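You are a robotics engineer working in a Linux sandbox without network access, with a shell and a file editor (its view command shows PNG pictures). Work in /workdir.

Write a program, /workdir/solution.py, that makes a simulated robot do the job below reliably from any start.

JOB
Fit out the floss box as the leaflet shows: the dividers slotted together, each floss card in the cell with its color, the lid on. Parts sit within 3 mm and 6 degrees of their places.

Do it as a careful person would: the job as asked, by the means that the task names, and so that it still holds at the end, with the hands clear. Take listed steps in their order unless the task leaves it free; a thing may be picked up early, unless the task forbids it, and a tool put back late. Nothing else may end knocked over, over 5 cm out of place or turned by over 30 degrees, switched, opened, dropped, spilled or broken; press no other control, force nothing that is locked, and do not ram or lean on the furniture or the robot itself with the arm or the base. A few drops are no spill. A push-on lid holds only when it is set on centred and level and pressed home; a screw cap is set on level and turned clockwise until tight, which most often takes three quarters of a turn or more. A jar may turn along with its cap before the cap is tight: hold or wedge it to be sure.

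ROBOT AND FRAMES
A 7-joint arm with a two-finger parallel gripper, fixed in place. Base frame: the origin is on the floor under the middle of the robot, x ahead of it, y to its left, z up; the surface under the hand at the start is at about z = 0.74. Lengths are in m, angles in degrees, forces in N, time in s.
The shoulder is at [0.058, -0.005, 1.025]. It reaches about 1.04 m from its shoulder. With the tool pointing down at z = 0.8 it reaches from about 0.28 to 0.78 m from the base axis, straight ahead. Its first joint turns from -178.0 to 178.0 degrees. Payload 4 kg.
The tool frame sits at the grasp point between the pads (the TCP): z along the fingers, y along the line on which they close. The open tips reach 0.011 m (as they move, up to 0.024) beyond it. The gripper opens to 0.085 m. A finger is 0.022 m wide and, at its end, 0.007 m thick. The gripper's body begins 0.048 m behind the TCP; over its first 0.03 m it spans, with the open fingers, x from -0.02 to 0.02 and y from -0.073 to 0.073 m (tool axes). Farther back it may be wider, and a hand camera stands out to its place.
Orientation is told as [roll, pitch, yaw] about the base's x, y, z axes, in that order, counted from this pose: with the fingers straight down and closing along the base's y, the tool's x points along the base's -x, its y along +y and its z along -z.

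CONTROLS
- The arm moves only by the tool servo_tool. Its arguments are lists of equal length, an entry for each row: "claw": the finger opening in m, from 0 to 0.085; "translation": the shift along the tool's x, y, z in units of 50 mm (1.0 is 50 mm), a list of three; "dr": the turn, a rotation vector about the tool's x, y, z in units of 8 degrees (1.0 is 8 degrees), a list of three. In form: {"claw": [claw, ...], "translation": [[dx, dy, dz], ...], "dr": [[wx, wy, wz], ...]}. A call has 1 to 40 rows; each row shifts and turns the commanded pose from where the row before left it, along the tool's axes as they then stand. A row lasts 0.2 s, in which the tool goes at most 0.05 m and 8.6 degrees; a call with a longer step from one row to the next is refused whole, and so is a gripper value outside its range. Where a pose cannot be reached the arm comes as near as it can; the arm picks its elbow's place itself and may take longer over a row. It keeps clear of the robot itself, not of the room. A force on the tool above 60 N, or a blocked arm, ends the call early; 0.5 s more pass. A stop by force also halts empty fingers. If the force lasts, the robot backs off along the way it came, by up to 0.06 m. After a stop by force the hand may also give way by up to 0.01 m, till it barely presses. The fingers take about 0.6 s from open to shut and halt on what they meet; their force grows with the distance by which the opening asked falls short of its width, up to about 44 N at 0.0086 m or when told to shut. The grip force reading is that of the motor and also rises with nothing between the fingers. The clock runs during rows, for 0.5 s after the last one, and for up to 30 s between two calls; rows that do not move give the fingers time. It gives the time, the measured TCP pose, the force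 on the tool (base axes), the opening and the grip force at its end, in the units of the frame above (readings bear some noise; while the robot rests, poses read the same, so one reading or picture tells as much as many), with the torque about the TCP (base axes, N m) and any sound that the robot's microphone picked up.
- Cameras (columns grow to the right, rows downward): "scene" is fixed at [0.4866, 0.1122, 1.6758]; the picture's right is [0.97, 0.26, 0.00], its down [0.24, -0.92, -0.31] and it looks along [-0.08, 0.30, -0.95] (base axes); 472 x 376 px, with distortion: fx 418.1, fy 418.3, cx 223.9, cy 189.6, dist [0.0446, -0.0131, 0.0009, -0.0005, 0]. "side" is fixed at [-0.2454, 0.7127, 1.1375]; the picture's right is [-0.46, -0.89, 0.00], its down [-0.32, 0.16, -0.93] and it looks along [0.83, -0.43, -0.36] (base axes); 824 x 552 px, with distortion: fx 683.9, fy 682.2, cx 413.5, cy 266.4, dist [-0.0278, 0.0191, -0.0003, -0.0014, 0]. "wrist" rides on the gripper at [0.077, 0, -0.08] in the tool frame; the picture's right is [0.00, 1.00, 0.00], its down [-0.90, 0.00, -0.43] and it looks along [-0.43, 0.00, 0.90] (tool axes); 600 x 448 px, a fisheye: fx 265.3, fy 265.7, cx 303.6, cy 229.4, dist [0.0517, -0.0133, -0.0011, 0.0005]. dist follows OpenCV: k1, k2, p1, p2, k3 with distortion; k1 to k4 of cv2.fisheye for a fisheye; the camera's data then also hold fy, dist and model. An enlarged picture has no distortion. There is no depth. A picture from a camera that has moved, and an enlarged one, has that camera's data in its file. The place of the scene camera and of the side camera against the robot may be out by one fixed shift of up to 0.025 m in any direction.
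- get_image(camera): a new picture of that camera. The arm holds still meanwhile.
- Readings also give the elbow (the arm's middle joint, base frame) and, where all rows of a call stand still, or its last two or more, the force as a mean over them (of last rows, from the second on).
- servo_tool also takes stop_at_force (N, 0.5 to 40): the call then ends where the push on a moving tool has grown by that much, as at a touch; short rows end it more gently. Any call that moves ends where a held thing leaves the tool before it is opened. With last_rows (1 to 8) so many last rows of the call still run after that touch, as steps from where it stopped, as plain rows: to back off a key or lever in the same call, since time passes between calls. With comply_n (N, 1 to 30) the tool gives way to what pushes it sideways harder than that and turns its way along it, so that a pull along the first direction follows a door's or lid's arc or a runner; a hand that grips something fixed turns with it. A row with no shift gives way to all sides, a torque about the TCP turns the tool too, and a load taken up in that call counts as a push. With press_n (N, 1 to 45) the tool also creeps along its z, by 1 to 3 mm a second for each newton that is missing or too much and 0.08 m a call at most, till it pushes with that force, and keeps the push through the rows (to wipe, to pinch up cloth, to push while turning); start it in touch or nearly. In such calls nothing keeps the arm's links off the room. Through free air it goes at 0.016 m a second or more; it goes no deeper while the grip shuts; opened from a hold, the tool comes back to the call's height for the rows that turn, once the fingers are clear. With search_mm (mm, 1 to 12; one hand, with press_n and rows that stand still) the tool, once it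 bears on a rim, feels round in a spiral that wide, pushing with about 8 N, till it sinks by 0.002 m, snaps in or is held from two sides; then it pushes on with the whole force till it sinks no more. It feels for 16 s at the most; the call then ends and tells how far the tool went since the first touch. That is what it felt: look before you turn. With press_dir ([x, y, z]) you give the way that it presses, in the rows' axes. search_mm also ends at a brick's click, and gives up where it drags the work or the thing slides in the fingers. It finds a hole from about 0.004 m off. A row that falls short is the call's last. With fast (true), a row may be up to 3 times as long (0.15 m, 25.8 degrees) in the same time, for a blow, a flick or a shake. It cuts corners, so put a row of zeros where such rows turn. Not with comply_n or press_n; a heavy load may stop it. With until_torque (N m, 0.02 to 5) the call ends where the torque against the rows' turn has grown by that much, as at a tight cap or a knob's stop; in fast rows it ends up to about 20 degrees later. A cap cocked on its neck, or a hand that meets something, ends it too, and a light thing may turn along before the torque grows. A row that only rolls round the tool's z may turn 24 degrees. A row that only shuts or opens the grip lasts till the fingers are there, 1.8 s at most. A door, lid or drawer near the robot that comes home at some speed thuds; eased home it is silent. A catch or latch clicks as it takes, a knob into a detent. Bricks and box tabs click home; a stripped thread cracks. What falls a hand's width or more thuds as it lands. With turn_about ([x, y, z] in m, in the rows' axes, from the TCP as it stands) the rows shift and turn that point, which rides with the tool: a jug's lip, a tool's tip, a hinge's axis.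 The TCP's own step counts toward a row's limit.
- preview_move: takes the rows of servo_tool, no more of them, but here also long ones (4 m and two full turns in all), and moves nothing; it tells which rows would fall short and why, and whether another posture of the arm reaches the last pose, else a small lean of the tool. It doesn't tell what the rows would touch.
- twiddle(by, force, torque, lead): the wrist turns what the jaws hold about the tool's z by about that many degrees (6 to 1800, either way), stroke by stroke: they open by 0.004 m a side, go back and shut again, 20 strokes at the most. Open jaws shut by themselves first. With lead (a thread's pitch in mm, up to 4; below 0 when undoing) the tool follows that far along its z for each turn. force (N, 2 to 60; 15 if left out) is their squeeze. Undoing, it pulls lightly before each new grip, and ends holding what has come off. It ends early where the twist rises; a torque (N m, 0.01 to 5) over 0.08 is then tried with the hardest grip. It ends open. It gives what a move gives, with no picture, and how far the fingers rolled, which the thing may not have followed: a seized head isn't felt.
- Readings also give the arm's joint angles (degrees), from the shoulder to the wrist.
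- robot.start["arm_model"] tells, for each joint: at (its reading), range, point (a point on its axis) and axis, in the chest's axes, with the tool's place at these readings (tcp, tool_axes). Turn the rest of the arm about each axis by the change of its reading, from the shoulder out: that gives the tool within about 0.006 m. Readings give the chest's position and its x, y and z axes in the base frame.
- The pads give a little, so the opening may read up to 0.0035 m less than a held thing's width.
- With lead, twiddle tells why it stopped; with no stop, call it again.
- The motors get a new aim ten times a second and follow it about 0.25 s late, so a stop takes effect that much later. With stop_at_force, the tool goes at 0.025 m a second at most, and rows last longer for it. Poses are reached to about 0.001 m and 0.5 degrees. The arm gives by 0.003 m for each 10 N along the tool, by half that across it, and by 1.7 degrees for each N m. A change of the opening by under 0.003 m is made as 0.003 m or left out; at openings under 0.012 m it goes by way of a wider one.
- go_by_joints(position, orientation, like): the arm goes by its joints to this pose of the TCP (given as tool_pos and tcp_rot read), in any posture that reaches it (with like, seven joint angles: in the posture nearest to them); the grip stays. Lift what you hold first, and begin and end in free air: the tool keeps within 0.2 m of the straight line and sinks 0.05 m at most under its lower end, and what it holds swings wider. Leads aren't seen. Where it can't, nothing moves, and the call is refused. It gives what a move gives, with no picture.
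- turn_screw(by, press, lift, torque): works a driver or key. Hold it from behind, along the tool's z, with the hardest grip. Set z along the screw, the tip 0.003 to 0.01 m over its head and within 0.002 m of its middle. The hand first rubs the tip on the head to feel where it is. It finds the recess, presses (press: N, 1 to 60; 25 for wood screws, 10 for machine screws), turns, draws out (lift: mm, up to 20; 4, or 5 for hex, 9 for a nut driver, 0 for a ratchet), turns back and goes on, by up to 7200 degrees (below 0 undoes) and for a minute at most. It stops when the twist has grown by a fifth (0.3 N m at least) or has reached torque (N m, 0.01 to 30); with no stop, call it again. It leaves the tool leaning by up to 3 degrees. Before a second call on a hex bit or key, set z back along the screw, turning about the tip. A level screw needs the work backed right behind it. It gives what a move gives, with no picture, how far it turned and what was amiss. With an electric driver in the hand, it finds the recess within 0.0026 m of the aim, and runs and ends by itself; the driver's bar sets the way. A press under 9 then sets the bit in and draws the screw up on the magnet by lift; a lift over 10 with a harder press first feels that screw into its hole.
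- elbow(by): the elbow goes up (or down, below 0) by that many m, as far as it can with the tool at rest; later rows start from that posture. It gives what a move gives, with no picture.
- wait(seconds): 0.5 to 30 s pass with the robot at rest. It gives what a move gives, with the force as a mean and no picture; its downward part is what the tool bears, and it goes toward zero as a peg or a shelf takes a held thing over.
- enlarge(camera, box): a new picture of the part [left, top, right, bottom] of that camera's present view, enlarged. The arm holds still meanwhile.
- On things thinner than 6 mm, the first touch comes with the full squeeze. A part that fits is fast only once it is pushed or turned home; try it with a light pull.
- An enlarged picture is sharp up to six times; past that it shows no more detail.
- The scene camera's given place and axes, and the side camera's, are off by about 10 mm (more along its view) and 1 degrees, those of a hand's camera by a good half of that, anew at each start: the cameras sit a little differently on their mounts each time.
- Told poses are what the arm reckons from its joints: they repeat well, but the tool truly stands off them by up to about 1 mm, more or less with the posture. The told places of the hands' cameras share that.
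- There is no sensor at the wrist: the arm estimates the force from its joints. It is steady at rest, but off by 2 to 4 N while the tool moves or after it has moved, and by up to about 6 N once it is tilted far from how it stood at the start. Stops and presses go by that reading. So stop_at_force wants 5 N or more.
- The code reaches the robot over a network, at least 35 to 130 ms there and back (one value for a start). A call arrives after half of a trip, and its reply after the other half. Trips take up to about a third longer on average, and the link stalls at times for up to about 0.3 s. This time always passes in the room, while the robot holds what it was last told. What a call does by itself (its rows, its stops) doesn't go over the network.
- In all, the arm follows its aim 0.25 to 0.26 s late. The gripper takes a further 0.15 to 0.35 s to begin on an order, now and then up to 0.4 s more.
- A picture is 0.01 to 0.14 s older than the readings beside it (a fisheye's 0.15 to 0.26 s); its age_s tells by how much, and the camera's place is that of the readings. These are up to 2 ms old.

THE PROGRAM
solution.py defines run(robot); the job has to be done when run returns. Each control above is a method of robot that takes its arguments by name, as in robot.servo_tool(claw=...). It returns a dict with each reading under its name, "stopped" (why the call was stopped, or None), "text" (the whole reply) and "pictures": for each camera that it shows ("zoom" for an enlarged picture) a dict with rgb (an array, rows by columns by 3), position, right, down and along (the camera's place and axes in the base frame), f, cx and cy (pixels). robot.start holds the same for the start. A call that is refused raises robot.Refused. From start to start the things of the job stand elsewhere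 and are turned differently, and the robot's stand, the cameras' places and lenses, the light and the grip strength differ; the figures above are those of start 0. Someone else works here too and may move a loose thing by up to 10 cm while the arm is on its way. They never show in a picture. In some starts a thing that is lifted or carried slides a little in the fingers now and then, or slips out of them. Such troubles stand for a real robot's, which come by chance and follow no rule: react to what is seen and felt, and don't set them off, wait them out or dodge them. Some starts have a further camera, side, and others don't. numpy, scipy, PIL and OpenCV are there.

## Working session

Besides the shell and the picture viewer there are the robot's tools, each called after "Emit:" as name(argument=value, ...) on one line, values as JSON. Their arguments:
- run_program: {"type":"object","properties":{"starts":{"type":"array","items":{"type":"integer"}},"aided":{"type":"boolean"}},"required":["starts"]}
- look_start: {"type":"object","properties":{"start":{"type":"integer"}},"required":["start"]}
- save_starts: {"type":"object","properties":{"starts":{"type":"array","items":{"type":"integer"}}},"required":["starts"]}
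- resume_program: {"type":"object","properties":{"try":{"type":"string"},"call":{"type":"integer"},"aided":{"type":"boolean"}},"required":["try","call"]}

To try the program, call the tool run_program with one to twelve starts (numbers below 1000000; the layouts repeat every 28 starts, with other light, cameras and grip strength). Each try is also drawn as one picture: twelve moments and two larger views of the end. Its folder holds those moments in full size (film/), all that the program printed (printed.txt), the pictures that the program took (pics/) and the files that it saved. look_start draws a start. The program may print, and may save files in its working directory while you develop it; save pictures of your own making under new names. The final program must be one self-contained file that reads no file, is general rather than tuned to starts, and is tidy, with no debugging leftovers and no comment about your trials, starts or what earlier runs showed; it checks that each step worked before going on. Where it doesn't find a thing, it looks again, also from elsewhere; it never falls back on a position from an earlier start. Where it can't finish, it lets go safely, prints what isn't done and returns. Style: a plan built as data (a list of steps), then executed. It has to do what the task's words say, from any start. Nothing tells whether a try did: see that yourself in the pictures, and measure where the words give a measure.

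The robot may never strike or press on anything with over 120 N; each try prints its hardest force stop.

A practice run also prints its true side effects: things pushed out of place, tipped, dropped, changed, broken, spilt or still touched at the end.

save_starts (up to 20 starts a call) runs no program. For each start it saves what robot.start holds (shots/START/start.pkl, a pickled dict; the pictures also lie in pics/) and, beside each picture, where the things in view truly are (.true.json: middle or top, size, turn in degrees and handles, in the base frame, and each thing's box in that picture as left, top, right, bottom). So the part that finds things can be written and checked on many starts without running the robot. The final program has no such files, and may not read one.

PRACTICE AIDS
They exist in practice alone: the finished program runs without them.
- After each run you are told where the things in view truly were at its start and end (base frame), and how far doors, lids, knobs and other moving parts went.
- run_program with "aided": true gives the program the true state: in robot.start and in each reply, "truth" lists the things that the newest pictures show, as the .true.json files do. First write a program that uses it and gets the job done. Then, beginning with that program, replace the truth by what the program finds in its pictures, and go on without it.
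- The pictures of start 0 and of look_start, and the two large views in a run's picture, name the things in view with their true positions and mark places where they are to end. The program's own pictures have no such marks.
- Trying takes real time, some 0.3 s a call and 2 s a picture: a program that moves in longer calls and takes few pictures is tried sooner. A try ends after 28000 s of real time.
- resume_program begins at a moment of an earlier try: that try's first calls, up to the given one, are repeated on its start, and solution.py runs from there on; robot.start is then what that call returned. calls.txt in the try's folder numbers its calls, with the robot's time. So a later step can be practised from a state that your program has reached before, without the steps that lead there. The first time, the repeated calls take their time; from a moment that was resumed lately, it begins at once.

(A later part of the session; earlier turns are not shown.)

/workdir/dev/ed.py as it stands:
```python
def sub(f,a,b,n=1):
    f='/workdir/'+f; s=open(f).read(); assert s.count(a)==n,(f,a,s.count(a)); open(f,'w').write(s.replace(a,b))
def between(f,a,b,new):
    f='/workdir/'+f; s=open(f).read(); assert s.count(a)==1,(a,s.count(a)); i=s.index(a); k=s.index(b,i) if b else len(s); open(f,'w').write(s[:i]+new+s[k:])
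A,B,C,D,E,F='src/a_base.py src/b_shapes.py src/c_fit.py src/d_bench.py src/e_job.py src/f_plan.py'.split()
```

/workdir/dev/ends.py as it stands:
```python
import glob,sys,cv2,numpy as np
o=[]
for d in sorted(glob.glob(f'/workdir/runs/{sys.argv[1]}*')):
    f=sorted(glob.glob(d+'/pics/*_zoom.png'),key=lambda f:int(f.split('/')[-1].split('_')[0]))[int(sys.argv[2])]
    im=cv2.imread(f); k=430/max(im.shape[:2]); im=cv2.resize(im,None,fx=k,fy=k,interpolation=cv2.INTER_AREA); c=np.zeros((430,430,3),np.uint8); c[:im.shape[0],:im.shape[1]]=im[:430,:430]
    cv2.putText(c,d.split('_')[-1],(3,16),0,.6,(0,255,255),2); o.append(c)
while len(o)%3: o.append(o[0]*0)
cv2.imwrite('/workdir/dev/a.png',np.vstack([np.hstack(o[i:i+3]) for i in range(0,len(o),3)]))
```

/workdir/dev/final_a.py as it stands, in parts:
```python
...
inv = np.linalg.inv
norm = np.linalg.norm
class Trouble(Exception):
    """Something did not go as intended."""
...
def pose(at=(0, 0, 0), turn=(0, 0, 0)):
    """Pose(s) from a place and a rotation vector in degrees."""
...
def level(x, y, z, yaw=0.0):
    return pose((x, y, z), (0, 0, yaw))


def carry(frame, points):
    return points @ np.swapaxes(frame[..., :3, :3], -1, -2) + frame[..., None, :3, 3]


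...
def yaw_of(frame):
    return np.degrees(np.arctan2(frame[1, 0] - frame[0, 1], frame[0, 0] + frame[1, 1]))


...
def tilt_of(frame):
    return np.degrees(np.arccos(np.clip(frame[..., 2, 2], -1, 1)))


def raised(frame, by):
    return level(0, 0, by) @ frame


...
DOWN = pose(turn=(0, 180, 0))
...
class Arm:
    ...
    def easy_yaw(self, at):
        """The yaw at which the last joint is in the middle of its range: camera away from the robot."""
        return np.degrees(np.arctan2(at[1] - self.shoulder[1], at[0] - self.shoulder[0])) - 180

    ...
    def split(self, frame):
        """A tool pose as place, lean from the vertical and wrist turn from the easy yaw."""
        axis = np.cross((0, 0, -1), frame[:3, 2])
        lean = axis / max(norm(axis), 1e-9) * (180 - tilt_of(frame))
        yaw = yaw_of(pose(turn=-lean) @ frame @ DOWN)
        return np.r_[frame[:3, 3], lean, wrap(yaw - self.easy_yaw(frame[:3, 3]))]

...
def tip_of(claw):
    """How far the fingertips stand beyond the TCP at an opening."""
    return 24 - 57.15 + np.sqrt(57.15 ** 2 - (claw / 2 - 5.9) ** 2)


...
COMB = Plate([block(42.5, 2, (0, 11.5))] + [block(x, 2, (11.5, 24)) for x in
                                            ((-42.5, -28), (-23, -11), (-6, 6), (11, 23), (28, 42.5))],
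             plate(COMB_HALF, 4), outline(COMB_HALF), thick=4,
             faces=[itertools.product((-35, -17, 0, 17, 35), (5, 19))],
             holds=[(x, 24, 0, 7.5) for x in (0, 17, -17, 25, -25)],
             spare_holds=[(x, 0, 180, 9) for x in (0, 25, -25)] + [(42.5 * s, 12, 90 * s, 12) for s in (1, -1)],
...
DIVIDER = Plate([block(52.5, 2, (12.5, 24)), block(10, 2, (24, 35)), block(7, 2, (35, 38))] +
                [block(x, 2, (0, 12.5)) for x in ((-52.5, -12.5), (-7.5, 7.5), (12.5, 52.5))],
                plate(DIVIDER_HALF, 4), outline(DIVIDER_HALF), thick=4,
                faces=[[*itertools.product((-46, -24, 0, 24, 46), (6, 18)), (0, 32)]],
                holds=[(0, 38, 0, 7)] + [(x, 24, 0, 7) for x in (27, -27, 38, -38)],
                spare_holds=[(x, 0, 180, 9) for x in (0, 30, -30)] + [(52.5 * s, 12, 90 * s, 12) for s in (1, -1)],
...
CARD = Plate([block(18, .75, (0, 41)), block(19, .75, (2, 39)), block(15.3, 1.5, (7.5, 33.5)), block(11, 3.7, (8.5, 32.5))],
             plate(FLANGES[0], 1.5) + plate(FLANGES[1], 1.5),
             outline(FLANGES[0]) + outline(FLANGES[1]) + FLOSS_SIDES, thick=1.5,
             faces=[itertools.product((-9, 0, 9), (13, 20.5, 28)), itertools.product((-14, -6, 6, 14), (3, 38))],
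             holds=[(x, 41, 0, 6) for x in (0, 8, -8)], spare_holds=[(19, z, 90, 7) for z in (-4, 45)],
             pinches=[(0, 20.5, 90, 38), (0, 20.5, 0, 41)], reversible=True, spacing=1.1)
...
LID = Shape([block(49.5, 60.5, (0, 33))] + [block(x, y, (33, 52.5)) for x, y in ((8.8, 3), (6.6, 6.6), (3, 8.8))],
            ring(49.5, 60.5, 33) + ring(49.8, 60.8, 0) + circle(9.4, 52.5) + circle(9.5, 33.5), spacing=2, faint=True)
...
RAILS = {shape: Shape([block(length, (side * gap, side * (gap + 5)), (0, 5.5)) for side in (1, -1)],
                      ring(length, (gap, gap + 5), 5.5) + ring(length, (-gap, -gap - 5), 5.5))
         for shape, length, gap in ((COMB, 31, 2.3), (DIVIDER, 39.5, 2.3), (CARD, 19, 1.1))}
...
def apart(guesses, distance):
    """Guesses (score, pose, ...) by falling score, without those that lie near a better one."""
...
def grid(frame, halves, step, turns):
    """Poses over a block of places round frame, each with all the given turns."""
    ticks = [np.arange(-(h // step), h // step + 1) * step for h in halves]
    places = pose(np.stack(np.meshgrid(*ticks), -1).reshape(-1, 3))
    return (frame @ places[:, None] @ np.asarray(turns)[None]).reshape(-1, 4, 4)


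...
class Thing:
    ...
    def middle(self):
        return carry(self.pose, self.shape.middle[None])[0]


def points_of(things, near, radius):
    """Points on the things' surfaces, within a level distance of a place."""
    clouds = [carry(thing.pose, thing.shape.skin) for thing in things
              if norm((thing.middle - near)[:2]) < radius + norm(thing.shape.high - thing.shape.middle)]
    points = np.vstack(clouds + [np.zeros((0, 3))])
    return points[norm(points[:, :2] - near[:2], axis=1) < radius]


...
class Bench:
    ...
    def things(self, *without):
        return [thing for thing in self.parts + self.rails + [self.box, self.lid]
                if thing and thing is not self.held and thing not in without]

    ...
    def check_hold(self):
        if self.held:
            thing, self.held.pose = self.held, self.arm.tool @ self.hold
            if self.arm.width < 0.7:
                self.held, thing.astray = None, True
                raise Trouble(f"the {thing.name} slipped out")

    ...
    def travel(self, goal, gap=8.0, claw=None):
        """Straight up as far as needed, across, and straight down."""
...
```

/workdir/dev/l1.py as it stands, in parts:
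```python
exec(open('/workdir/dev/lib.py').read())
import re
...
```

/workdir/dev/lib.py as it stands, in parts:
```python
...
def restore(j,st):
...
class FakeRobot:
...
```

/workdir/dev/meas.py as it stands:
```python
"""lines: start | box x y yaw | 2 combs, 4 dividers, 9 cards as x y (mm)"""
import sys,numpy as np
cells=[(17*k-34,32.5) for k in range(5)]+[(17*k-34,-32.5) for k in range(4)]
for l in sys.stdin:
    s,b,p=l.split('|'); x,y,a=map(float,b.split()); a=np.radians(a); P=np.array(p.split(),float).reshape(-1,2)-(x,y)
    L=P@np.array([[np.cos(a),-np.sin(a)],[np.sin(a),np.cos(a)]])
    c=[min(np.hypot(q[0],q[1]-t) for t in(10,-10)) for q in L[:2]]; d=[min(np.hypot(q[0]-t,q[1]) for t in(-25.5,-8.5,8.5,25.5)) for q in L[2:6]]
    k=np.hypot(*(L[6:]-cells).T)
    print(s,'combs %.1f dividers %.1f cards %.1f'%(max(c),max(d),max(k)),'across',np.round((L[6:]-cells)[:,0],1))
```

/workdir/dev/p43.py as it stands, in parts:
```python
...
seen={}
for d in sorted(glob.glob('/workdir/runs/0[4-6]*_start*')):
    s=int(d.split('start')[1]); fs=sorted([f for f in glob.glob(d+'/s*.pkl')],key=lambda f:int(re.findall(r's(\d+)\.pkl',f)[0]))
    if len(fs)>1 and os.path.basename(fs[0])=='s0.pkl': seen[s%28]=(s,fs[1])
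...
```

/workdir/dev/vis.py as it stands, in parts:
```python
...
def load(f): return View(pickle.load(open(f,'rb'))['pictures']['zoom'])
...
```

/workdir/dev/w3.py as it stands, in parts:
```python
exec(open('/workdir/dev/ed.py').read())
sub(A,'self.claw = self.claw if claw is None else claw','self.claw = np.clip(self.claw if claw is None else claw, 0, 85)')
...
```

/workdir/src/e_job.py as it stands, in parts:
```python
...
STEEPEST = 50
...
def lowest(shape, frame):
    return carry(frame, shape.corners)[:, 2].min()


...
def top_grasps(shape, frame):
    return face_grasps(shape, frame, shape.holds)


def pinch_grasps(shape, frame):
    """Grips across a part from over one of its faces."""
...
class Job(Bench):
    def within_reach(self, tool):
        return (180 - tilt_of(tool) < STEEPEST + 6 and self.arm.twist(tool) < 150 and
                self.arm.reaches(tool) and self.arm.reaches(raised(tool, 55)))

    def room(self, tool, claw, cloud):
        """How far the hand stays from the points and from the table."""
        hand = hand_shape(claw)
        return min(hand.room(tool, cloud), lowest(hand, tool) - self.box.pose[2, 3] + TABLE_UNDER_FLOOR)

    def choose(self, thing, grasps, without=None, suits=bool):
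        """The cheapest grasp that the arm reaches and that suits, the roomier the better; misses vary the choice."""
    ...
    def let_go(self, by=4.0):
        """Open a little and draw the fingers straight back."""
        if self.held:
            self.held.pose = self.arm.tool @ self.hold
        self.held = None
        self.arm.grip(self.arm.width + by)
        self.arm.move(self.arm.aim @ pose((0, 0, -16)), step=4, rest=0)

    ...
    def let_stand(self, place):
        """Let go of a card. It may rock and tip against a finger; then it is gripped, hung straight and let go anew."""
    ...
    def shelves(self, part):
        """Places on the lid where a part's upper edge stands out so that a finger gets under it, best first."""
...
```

Emit:
run_program(starts=[146,148,150,153,158,163])

```text
start 146: the program ran to its end; ended at 922 s after 429 calls; force stops 0; side effects: none; picture: runs/063_start146/film.png
truly, at the start (base frame, m): floss box middle [0.551, 0.339, 0.758], turned 132.0 degrees; comb strip middle [0.725, 0.109, 0.762], turned 45.0 degrees; comb strip middle [0.755, 0.08, 0.762], turned 45.0 degrees; tab divider middle [0.605, 0.229, 0.769], turned -45.0 degrees; tab divider middle [0.635, 0.2, 0.769], turned -45.0 degrees; tab divider middle [0.664, 0.17, 0.769], turned -45.0 degrees; tab divider middle [0.694, 0.14, 0.769], turned -45.0 degrees; floss card middle [0.443, 0.568, 0.77], turned -45.0 degrees; floss card middle [0.343, 0.534, 0.77], turned -45.0 degrees; floss card middle [0.508, 0.503, 0.77], turned -45.0 degrees; floss card middle [0.378, 0.633, 0.77], turned -45.0 degrees; floss card middle [0.408, 0.468, 0.77], turned -45.0 degrees; floss card middle [0.376, 0.501, 0.77], turned -45.0 degrees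; floss card middle [0.476, 0.536, 0.77], turned -45.0 degrees; floss card middle [0.441, 0.436, 0.77], turned -45.0 degrees; floss card middle [0.41, 0.601, 0.77], turned -45.0 degrees
truly, at the end (base frame, m): floss box middle [0.553, 0.338, 0.758], turned 132.0 degrees; comb strip middle [0.56, 0.344, 0.76], turned -48.0 degrees; comb strip middle [0.546, 0.331, 0.76], turned -48.0 degrees; tab divider middle [0.536, 0.357, 0.767], turned -48.0 degrees; tab divider middle [0.547, 0.344, 0.767], turned -48.0 degrees; tab divider middle [0.533, 0.568, 0.752], turned 49.0 degrees; tab divider middle [0.693, 0.141, 0.769], turned -45.0 degrees; floss card middle [0.443, 0.568, 0.77], turned -45.0 degrees; floss card middle [0.343, 0.534, 0.77], turned -45.0 degrees; floss card middle [0.51, 0.502, 0.77], turned -45.0 degrees; floss card middle [0.378, 0.633, 0.77], turned -45.0 degrees; floss card middle [0.408, 0.468, 0.77], turned -45.0 degrees; floss card middle [0.376, 0.501, 0.77], turned -45.0 degrees; floss card middle [0.476, 0.536, 0.77], turned -45.0 degrees; floss card middle [0.441, 0.436, 0.77], turned -45.0 degrees; floss card middle [0.41, 0.601, 0.77], turned -45.0 degrees
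Setback: the tab divider slipped out.
Setback: there is no room to put the tab divider down.
Letting go: there is no room to put the tab divider down.
Setback: there is no room to put the tab divider down.
Setback: there is no room to put the tab divider down.
Setback: there is no room to put the tab divider down.
Letting go: there is no room to put the tab divider down.
Setback: there is no room to put the tab divider down.
Letting go: there is no room to put the tab divider down.
Setback: there is no room to take the tab divider.
Setback: there is no room to take the tab divider.
Setback: there is no room to take the tab divider.
Setback: there is no room to take the tab divider.
Setback: there is no room to take the tab divider.
Setback: there is no room to take the tab divider.
Setback: there is no room to take the tab divider.
Setback: there is no room to take the tab divider.
Setback: there is no room to take the tab divider.
Setback: there is no room to take the tab divider.
Setback: there is no room to take the tab divider.
Setback: there is no room to take the tab divider.
Setback: there is no room to take the tab divider.
Setback: there is no room to take the tab divider.
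Setback: there is no room to take the tab divider.
Setback: there is no room to take the tab divider.
Setback: there is no room to take the tab divider.
Setback: there is no room to take the tab divider.
Setback: there is no room to take the tab divider.
Setback: there is no room to take the tab divider.
Setback: there is no room to take the tab divider.
Setback: there is no room to take the tab divider.
Setback: there is no room to take the tab divider.
Stopped at 'tab dividers': there is no room to take the tab divider. Not done: tab dividers, first row of cards, second row of cards, lid

start 148: the program ran to its end; ended at 819 s after 624 calls; force stops 0; side effects: none; picture: runs/063_start148/film.png
truly, at the start (base frame, m): floss box middle [0.506, 0.449, 0.758], turned -45.0 degrees; comb strip middle [0.654, 0.18, 0.762], turned 45.0 degrees; comb strip middle [0.684, 0.15, 0.762], turned 45.0 degrees; tab divider middle [0.534, 0.3, 0.769], turned -45.0 degrees; tab divider middle [0.564, 0.27, 0.769], turned -45.0 degrees; tab divider middle [0.594, 0.241, 0.769], turned -45.0 degrees; tab divider middle [0.623, 0.211, 0.769], turned -45.0 degrees; floss card middle [0.372, 0.639, 0.77], turned -45.0 degrees; floss card middle [0.273, 0.604, 0.77], turned -45.0 degrees; floss card middle [0.437, 0.574, 0.77], turned -45.0 degrees; floss card middle [0.307, 0.704, 0.77], turned -45.0 degrees; floss card middle [0.338, 0.539, 0.77], turned -45.0 degrees; floss card middle [0.305, 0.572, 0.77], turned -45.0 degrees; floss card middle [0.405, 0.606, 0.77], turned -45.0 degrees; floss card middle [0.37, 0.507, 0.77], turned -45.0 degrees; floss card middle [0.34, 0.671, 0.77], turned -45.0 degrees
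truly, at the end (base frame, m): floss box middle [0.503, 0.447, 0.758], turned -43.0 degrees; comb strip middle [0.51, 0.455, 0.76], turned 137.0 degrees; comb strip middle [0.496, 0.44, 0.76], turned 136.0 degrees; tab divider middle [0.485, 0.465, 0.767], turned -44.0 degrees; tab divider middle [0.497, 0.453, 0.768], turned -44.0 degrees; tab divider middle [0.509, 0.442, 0.767], turned -44.0 degrees; tab divider middle [0.521, 0.43, 0.767], turned -43.0 degrees; floss card middle [0.501, 0.494, 0.769], turned -43.0 degrees; floss card middle [0.512, 0.483, 0.769], turned -43.0 degrees; floss card middle [0.526, 0.471, 0.769], turned -43.0 degrees; floss card middle [0.538, 0.46, 0.769], turned -43.0 degrees; floss card middle [0.55, 0.447, 0.769], turned -44.0 degrees; floss card middle [0.457, 0.446, 0.769], turned -43.0 degrees; floss card middle [0.469, 0.435, 0.769], turned -43.0 degrees; floss card middle [0.481, 0.424, 0.769], turned -43.0 degrees; floss card middle [0.493, 0.412, 0.769], turned -43.0 degrees
The floss box is fitted out and closed.

start 150: the program ran to its end; ended at 815 s after 587 calls; force stops 0; side effects: none; picture: runs/063_start150/film.png
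truly, at the start (base frame, m): floss box middle [0.541, 0.272, 0.758], turned -45.0 degrees; comb strip middle [0.69, 0.003, 0.762], turned 45.0 degrees; comb strip middle [0.719, -0.027, 0.762], turned 45.0 degrees; tab divider middle [0.57, 0.123, 0.769], turned -45.0 degrees; tab divider middle [0.599, 0.094, 0.769], turned -45.0 degrees; tab divider middle [0.629, 0.064, 0.769], turned -45.0 degrees; tab divider middle [0.659, 0.034, 0.769], turned -45.0 degrees; floss card middle [0.408, 0.462, 0.77], turned -45.0 degrees; floss card middle [0.308, 0.427, 0.77], turned -45.0 degrees; floss card middle [0.473, 0.397, 0.77], turned -45.0 degrees; floss card middle [0.343, 0.527, 0.77], turned -45.0 degrees; floss card middle [0.373, 0.362, 0.77], turned -45.0 degrees; floss card middle [0.34, 0.395, 0.77], turned -45.0 degrees; floss card middle [0.44, 0.43, 0.77], turned -45.0 degrees; floss card middle [0.406, 0.33, 0.77], turned -45.0 degrees; floss card middle [0.375, 0.495, 0.77], turned -45.0 degrees
truly, at the end (base frame, m): floss box middle [0.541, 0.27, 0.758], turned -44.0 degrees; comb strip middle [0.548, 0.277, 0.76], turned -44.0 degrees; comb strip middle [0.534, 0.263, 0.76], turned -44.0 degrees; tab divider middle [0.523, 0.288, 0.767], turned -44.0 degrees; tab divider middle [0.535, 0.276, 0.767], turned -44.0 degrees; tab divider middle [0.547, 0.264, 0.767], turned -44.0 degrees; tab divider middle [0.559, 0.253, 0.767], turned -44.0 degrees; floss card middle [0.539, 0.318, 0.769], turned -44.0 degrees; floss card middle [0.552, 0.306, 0.769], turned -44.0 degrees; floss card middle [0.565, 0.294, 0.769], turned -44.0 degrees; floss card middle [0.577, 0.281, 0.769], turned -44.0 degrees; floss card middle [0.589, 0.27, 0.769], turned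 -44.0 degrees; floss card middle [0.494, 0.27, 0.769], turned -44.0 degrees; floss card middle [0.506, 0.259, 0.769], turned -44.0 degrees; floss card middle [0.519, 0.248, 0.769], turned -44.0 degrees; floss card middle [0.53, 0.236, 0.769], turned -44.0 degrees
The floss box is fitted out and closed.

start 153: the program ran to its end; ended at 850 s after 586 calls; force stops 0; side effects: none; picture: runs/063_start153/film.png
truly, at the start (base frame, m): floss box middle [0.535, 0.465, 0.758], turned 50.0 degrees; comb strip middle [0.654, 0.18, 0.762], turned 45.0 degrees; comb strip middle [0.684, 0.15, 0.762], turned 45.0 degrees; tab divider middle [0.534, 0.3, 0.769], turned -45.0 degrees; tab divider middle [0.564, 0.27, 0.769], turned -45.0 degrees; tab divider middle [0.594, 0.241, 0.769], turned -45.0 degrees; tab divider middle [0.623, 0.211, 0.769], turned -45.0 degrees; floss card middle [0.372, 0.639, 0.77], turned -45.0 degrees; floss card middle [0.273, 0.604, 0.77], turned -45.0 degrees; floss card middle [0.437, 0.574, 0.77], turned -45.0 degrees; floss card middle [0.307, 0.704, 0.77], turned -45.0 degrees; floss card middle [0.338, 0.539, 0.77], turned -45.0 degrees; floss card middle [0.305, 0.572, 0.77], turned -45.0 degrees; floss card middle [0.405, 0.606, 0.77], turned -45.0 degrees; floss card middle [0.37, 0.507, 0.77], turned -45.0 degrees; floss card middle [0.34, 0.671, 0.77], turned -45.0 degrees
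truly, at the end (base frame, m): floss box middle [0.497, 0.426, 0.758], turned 51.0 degrees; comb strip middle [0.49, 0.432, 0.76], turned 51.0 degrees; comb strip middle [0.505, 0.42, 0.76], turned 51.0 degrees; tab divider middle [0.513, 0.446, 0.767], turned -129.0 degrees; tab divider middle [0.502, 0.433, 0.767], turned -129.0 degrees; tab divider middle [0.492, 0.419, 0.767], turned -129.0 degrees; tab divider middle [0.481, 0.406, 0.767], turned -129.0 degrees; floss card middle [0.451, 0.42, 0.769], turned -129.0 degrees; floss card middle [0.461, 0.433, 0.769], turned -129.0 degrees; floss card middle [0.472, 0.446, 0.769], turned -129.0 degrees; floss card middle [0.482, 0.46, 0.769], turned -129.0 degrees; floss card middle [0.493, 0.473, 0.769], turned -129.0 degrees; floss card middle [0.502, 0.379, 0.769], turned -129.0 degrees; floss card middle [0.512, 0.393, 0.769], turned -130.0 degrees; floss card middle [0.523, 0.406, 0.769], turned -129.0 degrees; floss card middle [0.533, 0.42, 0.769], turned -129.0 degrees
Setback: the box's floor is not where it was seen.
Setback: the red card slipped out.
Setback: the lid does not go on.
Setback: the lid slipped out.
The floss box is fitted out and closed.

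start 158: the program ran to its end; ended at 743 s after 488 calls; force stops 0; side effects: none; picture: runs/063_start158/film.png
truly, at the start (base frame, m): floss box middle [0.443, 0.331, 0.758], turned 55.0 degrees; comb strip middle [0.615, 0.052, 0.762], turned 46.0 degrees; comb strip middle [0.646, 0.023, 0.762], turned 46.0 degrees; tab divider middle [0.493, 0.17, 0.769], turned -44.0 degrees; tab divider middle [0.523, 0.141, 0.769], turned -44.0 degrees; tab divider middle [0.553, 0.112, 0.769], turned -44.0 degrees; tab divider middle [0.584, 0.083, 0.769], turned -44.0 degrees; floss card middle [0.337, 0.533, 0.77], turned -45.0 degrees; floss card middle [0.237, 0.498, 0.77], turned -45.0 degrees; floss card middle [0.402, 0.468, 0.77], turned -45.0 degrees; floss card middle [0.272, 0.598, 0.77], turned -45.0 degrees; floss card middle [0.302, 0.433, 0.77], turned -45.0 degrees; floss card middle [0.27, 0.466, 0.77], turned -45.0 degrees; floss card middle [0.369, 0.5, 0.77], turned -45.0 degrees; floss card middle [0.335, 0.401, 0.77], turned -45.0 degrees; floss card middle [0.304, 0.565, 0.77], turned -45.0 degrees
truly, at the end (base frame, m): floss box middle [0.442, 0.329, 0.758], turned 56.0 degrees; comb strip middle [0.434, 0.335, 0.76], turned 56.0 degrees; comb strip middle [0.451, 0.324, 0.76], turned 56.0 degrees; tab divider middle [0.457, 0.351, 0.767], turned -124.0 degrees; tab divider middle [0.447, 0.337, 0.767], turned -124.0 degrees; tab divider middle [0.438, 0.323, 0.767], turned -124.0 degrees; tab divider middle [0.428, 0.309, 0.767], turned -124.0 degrees; floss card middle [0.397, 0.319, 0.769], turned -124.0 degrees; floss card middle [0.406, 0.334, 0.769], turned -124.0 degrees; floss card middle [0.415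, 0.348, 0.769], turned -124.0 degrees; floss card middle [0.424, 0.362, 0.769], turned -124.0 degrees; floss card middle [0.434, 0.376, 0.769], turned -124.0 degrees; floss card middle [0.45, 0.284, 0.769], turned -124.0 degrees; floss card middle [0.46, 0.298, 0.769], turned -124.0 degrees; floss card middle [0.469, 0.312, 0.769], turned -124.0 degrees; floss card middle [0.479, 0.326, 0.769], turned -124.0 degrees
The floss box is fitted out and closed.

start 163: the program ran to its end; ended at 772 s after 506 calls; force stops 0; side effects: none; picture: runs/063_start163/film.png
truly, at the start (base frame, m): floss box middle [0.524, 0.494, 0.758], turned 44.0 degrees; comb strip middle [0.666, 0.184, 0.762], turned 45.0 degrees; comb strip middle [0.696, 0.154, 0.762], turned 45.0 degrees; tab divider middle [0.546, 0.305, 0.769], turned -45.0 degrees; tab divider middle [0.576, 0.275, 0.769], turned -45.0 degrees; tab divider middle [0.605, 0.245, 0.769], turned -45.0 degrees; tab divider middle [0.635, 0.215, 0.769], turned -45.0 degrees; floss card middle [0.372, 0.639, 0.77], turned -45.0 degrees; floss card middle [0.273, 0.604, 0.77], turned -45.0 degrees; floss card middle [0.437, 0.574, 0.77], turned -45.0 degrees; floss card middle [0.307, 0.704, 0.77], turned -45.0 degrees; floss card middle [0.338, 0.539, 0.77], turned -45.0 degrees; floss card middle [0.305, 0.572, 0.77], turned -45.0 degrees; floss card middle [0.405, 0.606, 0.77], turned -45.0 degrees; floss card middle [0.37, 0.507, 0.77], turned -45.0 degrees; floss card middle [0.34, 0.671, 0.77], turned -45.0 degrees
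truly, at the end (base frame, m): floss box middle [0.524, 0.494, 0.758], turned 44.0 degrees; comb strip middle [0.517, 0.502, 0.76], turned 44.0 degrees; comb strip middle [0.53, 0.487, 0.76], turned 44.0 degrees; tab divider middle [0.542, 0.512, 0.767], turned 44.0 degrees; tab divider middle [0.529, 0.5, 0.767], turned 44.0 degrees; tab divider middle [0.517, 0.488, 0.767], turned 44.0 degrees; tab divider middle [0.505, 0.477, 0.767], turned 43.0 degrees; floss card middle [0.476, 0.494, 0.769], turned 44.0 degrees; floss card middle [0.489, 0.505, 0.769], turned 44.0 degrees; floss card middle [0.5, 0.518, 0.769], turned 44.0 degrees; floss card middle [0.513, 0.529, 0.769], turned 44.0 degrees; floss card middle [0.525, 0.542, 0.769], turned 44.0 degrees; floss card middle [0.522, 0.447, 0.769], turned 44.0 degrees; floss card middle [0.534, 0.459, 0.769], turned 44.0 degrees; floss card middle [0.546, 0.471, 0.769], turned 44.0 degrees; floss card middle [0.558, 0.482, 0.769], turned 44.0 degrees
Setback: the teal card slipped out.
Setback: the orange card slipped out.
The floss box is fitted out and closed.
```

View /workdir/runs/063_start146/film.png

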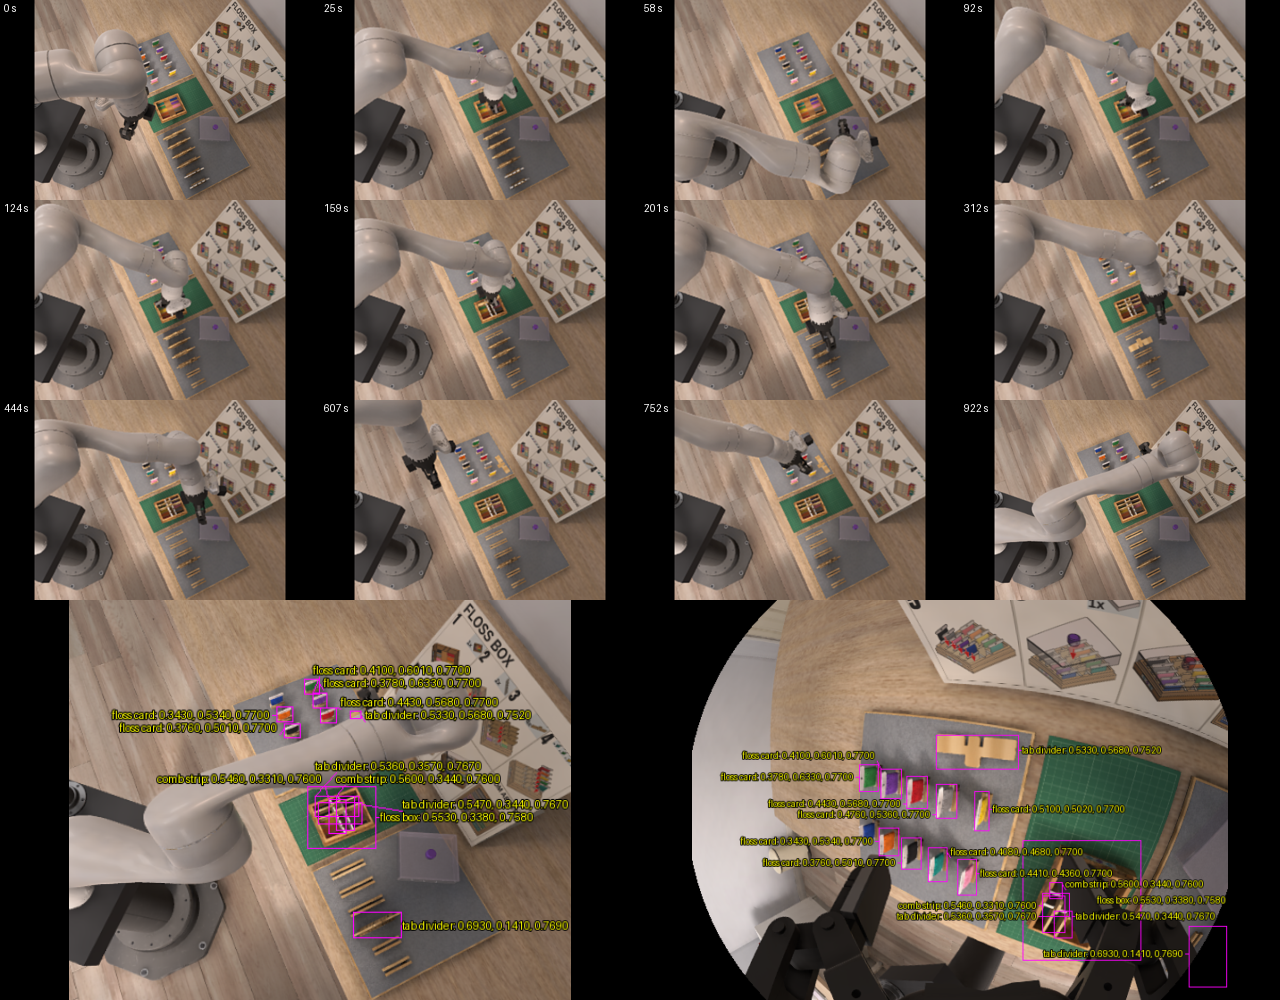

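```bash
cd /workdir; cat > dev/m063.txt <<'E'
148|503 447 -43|510 455 496 440 485 465 497 453 509 442 521 430 501 494 512 483 526 471 538 460 550 447 457 446 469 435 481 424 493 412
150|541 270 -44|548 277 534 263 523 288 535 276 547 264 559 253 539 318 552 306 565 294 577 281 589 270 494 270 506 259 519 248 530 236
153|497 426 51|490 432 505 420 513 446 502 433 492 419 481 406 451 420 461 433 472 446 482 460 493 473 502 379 512 393 523 406 533 420
158|442 329 56|434 335 451 324 457 351 447 337 438 323 428 309 397 319 406 334 415 348 424 362 434 376 450 284 460 298 469 312 479 326
163|524 494 44|517 502 530 487 542 512 529 500 517 488 505 477 476 494 489 505 500 518 513 529 525 542 522 447 534 459 546 471 558 482
E
python dev/meas.py < dev/m063.txt; python dev/ends.py 063 -12; cp dev/a.png dev/ends063.png
```

```text
148 combs 0.7 dividers 0.9 cards 1.1 across [ 0.5 -1.   0.5 -0.3  0.4  1.   0.3 -0.4 -0.4]
150 combs 0.2 dividers 0.8 cards 1.6 across [-0.8 -0.1  0.6  1.3  0.5  0.2 -0.5 -0.5 -1.3]
153 combs 0.8 dividers 0.5 cards 1.2 across [ 0.4 -0.2 -0.2 -0.   0.   0.6  0.8  0.8  1. ]
158 combs 0.9 dividers 1.3 cards 1.4 across [0.5 1.  0.7 0.3 0.5 1.2 1.4 1.  1.2]
163 combs 1.0 dividers 1.1 cards 1.6 across [-0.5 -0.5 -0.6 -0.6  0.1 -0.1 -0.1 -0.2 -0.9]
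```

View /workdir/dev/ends063.png

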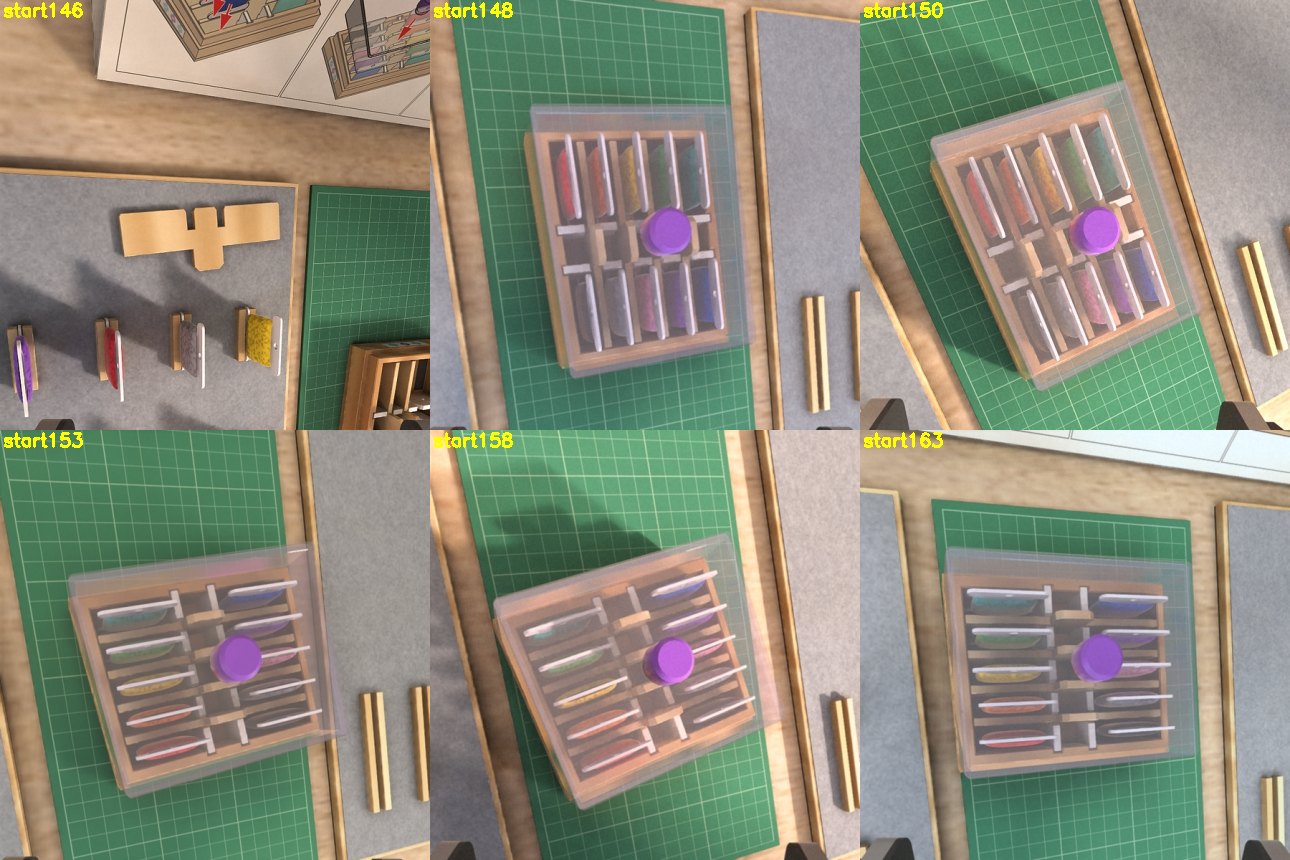

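```bash
cd /workdir; cp -r src dev/src_063; cat dev/drop.py; ls dev/x*.py | tail -3; cat $(ls -t dev/x*.py | head -1) | head -30; grep -n "def put_down" -B14 -A32 src/e_job.py
```

```text
# harness: lets go of parts on their way to the box
class Drop: on=False; done=set(); rng=None; which=lambda j,t:True
def _flag(j,t,*a):
    if id(t) not in Drop.done and Drop.which(j,t): Drop.on=True; Drop.done.add(id(t))
hook(Job,'bring',before=_flag)
_move=Arm.move
def move(a,*goals,**k):
    if not (Drop.on and goals): return _move(a,*goals,**k)
    Drop.on=False
    if Drop.rng is None: Drop.rng=np.random.default_rng(SEED+int(abs(a.robot.start['tool_pos'][0])*1e4))
    sh,tu=a.rows(a.aim,goals,k.get('step',35.0)); n=len(sh); r=int(Drop.rng.integers(1,n)); m=min(n,r+3,40)
    a.reading=a.robot.servo_tool(claw=[0]*r+[(a.width+12)/1000]*(m-r),translation=sh[:m],dr=tu[:m]); a.aim=a.tool
    say(f'  DROP at row {r} of {n} call {Dev.calls}',a.tool[:3,3]); a.claw=0; _move(a,rest=1); return 'dropped'
Arm.move=move
SEED=0
Dev.go_on=True
dev/x7.py
dev/x8.py
dev/x9.py
def run(robot):
    Dev.log=open('log.txt','w'); Dev.n=0; Dev.calls=0
    j=Job(Spy(robot)); a=j.arm
    j.persist(j.measure_box,2)
    def B():
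        j.eye.wide(); t=[t for t in Dev.truth if t['name']=='floss box'][0]
        return level(*np.multiply(t['centre'][:2],1000),j.box.pose[2,3],yaw_of(j.box.pose))
    yaw=min((90,-90),key=lambda y:a.twist(j.box.pose@level(0,0,50,y)@DOWN))
    T=lambda b,x,d:b@level(x,0,23.5-d+tip_of(8),yaw)@DOWN
    b=B(); j.travel(T(b,0,-10),claw=8); out=[]
    for d in (3,4,5,6,7,8,10,13):
        r=[]
        for s in (1,-1):
            a.move(T(b,s*15,d),step=15,rest=1); a.move(T(b,s*32,d),step=2.5,rest=4); x=(inv(b)@a.tool)[0,3]; z=(inv(b)@a.tool)[2,3]; n=B()
            r.append((40.5+s*(inv(b)@n)[0,3]-s*x-a.width/2, 23.5+tip_of(8)-z)); b=n
        print(d,np.round(r,2).ravel(),np.round(np.mean(r,0),2),a.width)
260-        self.let_stand(seat) if part.shape is CARD else self.let_go()
261-        part.pose = seat
262-
263-    def shelves(self, part):
264-        """Places on the lid where a part's upper edge stands out so that a finger gets under it, best first."""
265-        shape, cloud, options = part.shape, self.cloud(self.lid.middle, 150, part), []
266-        inset = shape.height - min(13, 0.44 * shape.height)
267-        for (k, half), along in itertools.product(enumerate(LID.high[[1, 0, 1, 0]]), (0, 18, -18)):
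268-            place = self.lid.pose @ level(0, 0, 33, 90 * k) @ pose((along, half - inset, shape.high[1]), (-90, 0, 0))
269-            grasp = self.choose(Thing(part.name, shape, place), top_grasps(shape, place), without=part)
270-            if grasp and shape.room(raised(place, 3), cloud) > 1:
271-                options.append((-grasp.cost - abs(along), place))
272-        return [place @ twin for _, place in apart(options, -1) for twin in shape.twins]
273-
274:    def put_down(self, thing, suits=np.any):
275-        """Put it on a free stretch of felt. Held from above it is pressed upright, else laid as flat as the hand allows."""
276-        spots = np.vstack([grid(tray.pose, (*(tray.shape.high[:2] - 50), 0), 10, [np.eye(4)])[:, :3, 3]
277-                           for tray in self.trays])
278-        free = cdist(spots[:, :2], points_of(self.things(), self.box.middle, 600)[::7, :2]).min(1)
279-        far = norm(spots - self.arm.tool[:3, 3], axis=1) + norm(spots[:, :2], axis=1)
280-        order = np.argsort(far / 20 - np.minimum(free, 70))
281-        upright = tilt_of(DOWN @ self.hold) < 35
282-        face = (DOWN @ self.hold)[:3, 1]
283-        if upright:
284-            attitudes = [level(0, 0, 0, yaw_of(DOWN @ self.hold)) @ inv(self.hold)]
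285-        elif self.arm.width < 10:
286-            attitudes = [pose(turn=(roll, 0, 0)) @ DOWN for roll in (STEEPEST, -STEEPEST)]
287-        else:
288-            attitudes = [pose(turn=np.degrees(np.cross(face, (0, 0, np.sign(face[2]))))) @ DOWN]
289-        for spot, turn, attitude in itertools.product(spots[order], (0, 45, -45, 90, -90, 135, -135), attitudes):
290-            tool = level(0, 0, 0, self.arm.easy_yaw(spot) + turn) @ attitude
291-            tool[:3, 3] += spot - carry(tool @ self.hold, thing.shape.middle[None])[0]
292-            tool = raised(tool, spot[2] - lowest(thing.shape, tool @ self.hold))
293-            cloud = self.cloud(spot, 160)
294-            if (self.within_reach(tool) and self.room(raised(tool, 5), self.arm.width + 10, cloud) > 3 and
295-                    thing.shape.room(raised(tool @ self.hold, 5), cloud) > 3 and suits(tool @ self.hold)):
296-                self.travel(raised(tool, 18))
297-                self.arm.move(raised(tool, -12), step=2, stop_at_force=12 if thing.shape in (COMB, DIVIDER) else 7, rest=1)
298-                self.check_hold()
299-                self.let_stand(tool @ self.hold) if upright and thing.shape is CARD else self.let_go(10)
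300-                thing.pose, thing.astray = tool @ self.hold, not upright
301-                return
302-        raise Trouble(f"there is no room to put the {thing.name} down")
303-
304-    # ---- ways to get a part nearer to its seat; each tells whether it could be tried
305-
306-    def by_top(self, part):
```

```bash
cd /workdir; cat > /tmp/e5.py <<'E'
exec(open('/workdir/dev/ed.py').read())
between(E,"    def shelves(self, part):","    # ---- ways to get a part nearer",'''    def shelves(self, part):
        """Places on the lid where a part's upper edge stands out so that a finger gets under it, best first.

        Last come the same places with the part slanted over the lid's edge, where the arm reaches farther.
        """
        shape, cloud, options = part.shape, self.cloud(self.lid.middle, 150, part), []
        lying = pose((0, min(13, 0.44 * shape.height) - shape.height, shape.high[1]), (-90, 0, 0))
        for (k, half), along in itertools.product(enumerate(LID.high[[1, 0, 1, 0]]), (0, 18, -18)):
            edge = self.lid.pose @ level(0, 0, 33, 90 * k) @ level(along, half, 0)
            grasp = self.choose(Thing(part.name, shape, edge @ lying), top_grasps(shape, edge @ lying), without=part)
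            if grasp and shape.room(raised(edge @ lying, 3), cloud) > 1:
                options.append((-grasp.cost - abs(along), edge))
        return [edge @ pose(turn=(slant, 0, 0)) @ lying @ twin
                for slant in (0, -6, -12) for _, edge in apart(options, -1) for twin in shape.twins]

    def free_spots(self, thing):
        """Places on the felt, and for a part also on the mat; the freest and nearest first."""
        grounds = self.trays + [self.mat] * bool(self.mat and thing is not self.lid)
        spots = np.vstack([grid(ground.pose, (*(ground.shape.high[:2] - 50), 0), 10, [np.eye(4)])[:, :3, 3]
                           for ground in grounds])
        free = cdist(spots[:, :2], points_of(self.things(), self.box.middle, 600)[::7, :2]).min(1)
        far = norm(spots - self.arm.tool[:3, 3], axis=1) + norm(spots[:, :2], axis=1)
        return spots[np.argsort(far / 20 - np.minimum(free, 70))[:(free > 12).sum()]]

    def put_down(self, thing, suits=np.any):
        """Put it on a free spot. Held from above it is pressed upright, else laid as flat as the hand allows."""
        upright, face = tilt_of(DOWN @ self.hold) < 35, (DOWN @ self.hold)[:3, 1]
        if upright:
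            attitudes = [level(0, 0, 0, yaw_of(DOWN @ self.hold)) @ inv(self.hold)]
        elif self.arm.width < 10:
            attitudes = [pose(turn=(roll, 0, 0)) @ DOWN for roll in (STEEPEST, -STEEPEST)]
        else:
            attitudes = [pose(turn=np.degrees(np.cross(face, (0, 0, np.sign(face[2]))))) @ DOWN]
        for spot in self.free_spots(thing):
            cloud, beyond = self.cloud(spot, 160), level(*spot[:2] * 0.02 * (not upright), 0)
            for turn, attitude in itertools.product((0, 45, -45, 90, -90, 135, -135), attitudes):
                tool = level(0, 0, 0, self.arm.easy_yaw(spot) + turn) @ attitude
                tool[:3, 3] += spot - carry(tool @ self.hold, thing.shape.middle[None])[0]
                tool = raised(tool, spot[2] - lowest(thing.shape, tool @ self.hold))
                place = tool @ self.hold
                if (self.within_reach(beyond @ tool) and thing.shape.room(raised(place, 5), cloud) > 3 and
                        self.room(raised(tool, 5), self.arm.width + 10, cloud) > 3 and suits(place)):
                    return self.set_down(thing, tool, upright)
        raise Trouble(f"there is no room to put the {thing.name} down")

    def set_down(self, thing, tool, upright):
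        self.travel(raised(tool, 18))
        self.arm.move(raised(tool, -12), step=2, stop_at_force=12 if thing.shape in (COMB, DIVIDER) else 7, rest=1)
        self.check_hold()
        self.let_stand(tool @ self.hold) if upright and thing.shape is CARD else self.let_go(10)
        thing.pose, thing.astray = tool @ self.hold, not upright

''')
E
python /tmp/e5.py; cat > dev/p44.py <<'E'
exec(open('/workdir/dev/lib.py').read())
import os,re
seen={}
for d in sorted(glob.glob('/workdir/runs/0[4-6]*_start*')):
    s=int(d.split('start')[1]); fs=sorted([f for f in glob.glob(d+'/s*.pkl')],key=lambda f:int(re.findall(r's(\d+)\.pkl',f)[0]))
    if len(fs)>1 and os.path.basename(fs[0])=='s0.pkl': seen[s%28]=(s,fs[1])
class A(Arm):
    tool=None; width=24
    def move(s,*g,**k): s.last=g
for lay in map(int,sys.argv[1:]):
    st=pickle.load(open(seen[lay][1],'rb')); out=[]; t0=time.time()
    for k in (0,3,8):
      j=restore(Job(FakeRobot()),st); j.arm.__class__=A
      part=j.parts[k]; sh=j.shelves(part); cloud=j.cloud(j.lid.middle,200,part); at=(part.middle+j.box.middle)/2
      memo={}
      def shelf(grasp):
            key=grasp.hold.round(3).tobytes()
            if key not in memo: memo[key]=[i for i,place in enumerate(sh) for tool in [place @ inv(grasp.hold)] if j.within_reach(tool) and j.room(raised(tool, 4), grasp.width + 8, cloud) > 1.5]
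            return memo[key]
      o=''
      for yaw in range(0,360,30):
        part.pose=level(*at[:2],830,yaw)@pose(turn=(90,0,0))@pose(-part.shape.middle); j.held=None
        g=j.choose(part,pinch_grasps(part.shape,part.pose),suits=shelf)
        if g: o+=str(3*shelf(g)[0]//len(sh)); continue
        g=j.choose(part,pinch_grasps(part.shape,part.pose))
        j.held,j.hold=part,g.hold; j.arm.tool=g.tool; j.arm.width=g.width
        j.set_down=lambda t,T,u:setattr(j,'where',T)
        try: j.put_down(part,lambda F:j.choose(Thing(part.name,part.shape,F),pinch_grasps(part.shape,F),part,shelf)); o+='m' if j.where[2,3]<j.box.pose[2,3]+tip_of(g.width)-1 else 'f'
        except Trouble: o+='X'
      out.append(o)
    print(lay,out,round(time.time()-t0),flush=True)
E
(timeout 280 python dev/p44.py 6 11 13 2 5 24 0 > /tmp/a.txt &  timeout 280 python dev/p44.py 14 23 20 3 26 8 19 > /tmp/b.txt; wait); cat /tmp/a.txt /tmp/b.txt
```

```text
6 ['000000XX0000', '000000XX0000', '000000000000'] 22
11 ['mm2222222222', '222222222222', '111111111111'] 5
13 ['mmm000000000', '0mm000000000', '000000000000'] 11
2 ['111111111111', '210222222222', '222222222222'] 3
5 ['111111111111', '111111111111', '111111111111'] 4
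24 ['mm1111111111', '111111111111', '111111111111'] 5
14 ['fff000000000', 'XX0000000000', '000000000000'] 19
23 ['222222222222', '222222222222', '222222222222'] 4
20 ['000000000000', '0ff000000000', '000000000000'] 7
3 ['111111111111', '111111111111', '111111111111'] 3
26 ['mm1111111111', '011111111111', '111111111111'] 4
8 ['0f0000000000', '000000000000', '000000000000'] 4
19 ['0000000f0000', '000000000000', '000000000000'] 5Traceback (most recent call last):
  File "/workdir/dev/p44.py", line 11, in <module>
    st=pickle.load(open(seen[lay][1],'rb')); out=[]; t0=time.time()
                        ~~~~^^^^^
KeyError: 0
```

```bash
cd /workdir; cat > dev/p45.py <<'E'
exec(open('/workdir/dev/p44.py').read().split("for lay in map")[0])
for lay in (6,14):
    st=pickle.load(open(seen[lay][1],'rb')); j=restore(Job(FakeRobot()),st); j.arm.__class__=A
    part=j.parts[3]; sh=j.shelves(part); cloud=j.cloud(j.lid.middle,200,part)
    print('lid',j.lid.pose[:2,3],yaw_of(j.lid.pose),'box',j.box.pose[:2,3],'mat',j.mat.pose[:2,3],yaw_of(j.mat.pose),j.mat.shape.high, [(np.round(carry(s,DIVIDER.middle[None])[0]),round(np.degrees(np.arctan2(*s[1::-1,2])))) for s in sh[:len(sh)//3:2]])
    T=level(500,0,752)@pose(turn=(90,0,0))
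    for g in pinch_grasps(part.shape,T):
        if g.tool[2,2]<0 and g.cost<25:
            ok=[(i//2,round(j.arm.split(t)[6])) for i,p in enumerate(sh) for t in [p@inv(g.hold)] if j.within_reach(t) and j.room(raised(t,4),g.width+8,cloud)>1.5]
            if ok: print('  ',g.cost,g.width,round(180-tilt_of(g.tool)),ok)
    j.arm.tool=level(600,200,800)@DOWN
    sp=j.free_spots(part); print(len(sp),np.round(sp[sp[:,2]<746][:5]),np.round(sp[:3]))
E
python dev/p45.py
```

```text
lid [755.07 308.89] 106.31630136391047 box [550.61 338.55] mat [572.61 372.55] 45.00000000000001 [148.49  77.78   0.  ] [(array([767., 267., 784.]), -74), (array([750., 262., 784.]), -74), (array([785., 272., 784.]), -74)]
   -3.0 38 12 [(1, -5), (4, -5), (5, -5), (6, -6), (7, -6), (8, -5)]
   12 38 12 [(1, -5), (4, -5), (5, -5), (6, -6), (7, -6), (8, -5)]
   10.0 38 25 [(1, -5), (4, -6), (6, -7), (7, -7), (8, -7)]
   5.0 24 12 [(7, -6)]
   20 24 12 [(7, -6)]
   18.0 24 25 [(0, -5), (2, -5), (3, -6), (5, -6), (6, -7), (7, -7), (8, -7)]
   13.0 24 12 [(0, -5), (1, -6), (3, -6), (4, -6), (6, -6), (7, -6), (8, -6)]
   17.0 24 0 [(1, -6), (4, -5), (7, -5)]
349 [[650. 422. 743.]
 [643. 429. 743.]
 [636. 436. 743.]
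 [629. 443. 743.]
 [622. 450. 743.]] [[650. 422. 743.]
 [643. 429. 743.]
 [810. 194. 750.]]
lid [756.93 308.75] 120.91819547957623 box [576.24 378.27] mat [569.24 371.27] 45.00000000000001 [147.08  77.78   0.  ] [(array([735., 346., 784.]), 121), (array([719., 337., 784.]), 121)]
   -3.0 38 12 [(1, 4), (3, 4), (4, 4), (5, 4)]
   12 38 12 [(1, 4), (3, 4), (4, 4), (5, 4)]
   10.0 38 25 [(1, 4), (3, 5), (4, 6), (5, 6)]
   5.0 24 12 [(0, 4), (1, 4), (2, 5), (3, 5), (4, 5), (5, 5)]
   20 24 12 [(0, 4), (1, 4), (2, 5), (3, 5), (4, 5), (5, 5)]
   18.0 24 25 [(0, 4), (1, 4), (2, 5), (3, 5), (4, 6), (5, 7)]
   13.0 24 12 [(5, 5)]
   9.0 24 0 [(1, 4), (3, 4), (5, 4)]
   24 24 0 [(1, 4), (3, 4), (5, 4)]
   21.0 24 12 [(0, 4), (1, 4), (2, 5), (3, 5), (4, 5), (5, 5)]
323 [[520. 293. 744.]
 [513. 301. 744.]
 [506. 308. 744.]
 [499. 315. 744.]
 [491. 322. 744.]] [[806. 194. 750.]
 [813. 187. 750.]
 [813. 201. 750.]]
```

```bash
cd /workdir; cat > /tmp/e6.py <<'E'
exec(open('/workdir/dev/ed.py').read())
sub(E,"        return spots[np.argsort(far / 20 - np.minimum(free, 70))[:(free > 12).sum()]]","        return spots[np.argsort(far / 20 - np.minimum(free, 70))]")
sub(E,'''        upright, face = tilt_of(DOWN @ self.hold) < 35, (DOWN @ self.hold)[:3, 1]
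''','''        spots, upright, face = self.free_spots(thing), tilt_of(DOWN @ self.hold) < 35, (DOWN @ self.hold)[:3, 1]
''')
sub(E,'''        else:
            attitudes = [pose(turn=np.degrees(np.cross(face, (0, 0, np.sign(face[2]))))) @ DOWN]
        for spot in self.free_spots(thing):''','''        else:  # quite flat, it may also lie on empty rails
            attitudes = [pose(turn=np.degrees(np.cross(face, (0, 0, np.sign(face[2]))))) @ DOWN]
            spots = np.vstack([spots, spots + (0, 0, RAILS[CARD].high[2])])
        for spot in spots:''')
E
python /tmp/e6.py; (timeout 200 python dev/p44.py 6 11 13  > /tmp/a.txt &  timeout 200 python dev/p44.py 14 20 24 > /tmp/b.txt; wait); cat /tmp/a.txt /tmp/b.txt
```

```text
6 ['000000mm0000', '000000ff0000', '000000000000'] 43
11 ['mm2222222222', '222222222222', '111111111111'] 6
13 ['mmm000000000', '0mm000000000', '000000000000'] 11
14 ['fff000000000', 'ff0000000000', '000000000000'] 31
20 ['000000000000', '0ff000000000', '000000000000'] 8
24 ['mm1111111111', '111111111111', '111111111111'] 6
```

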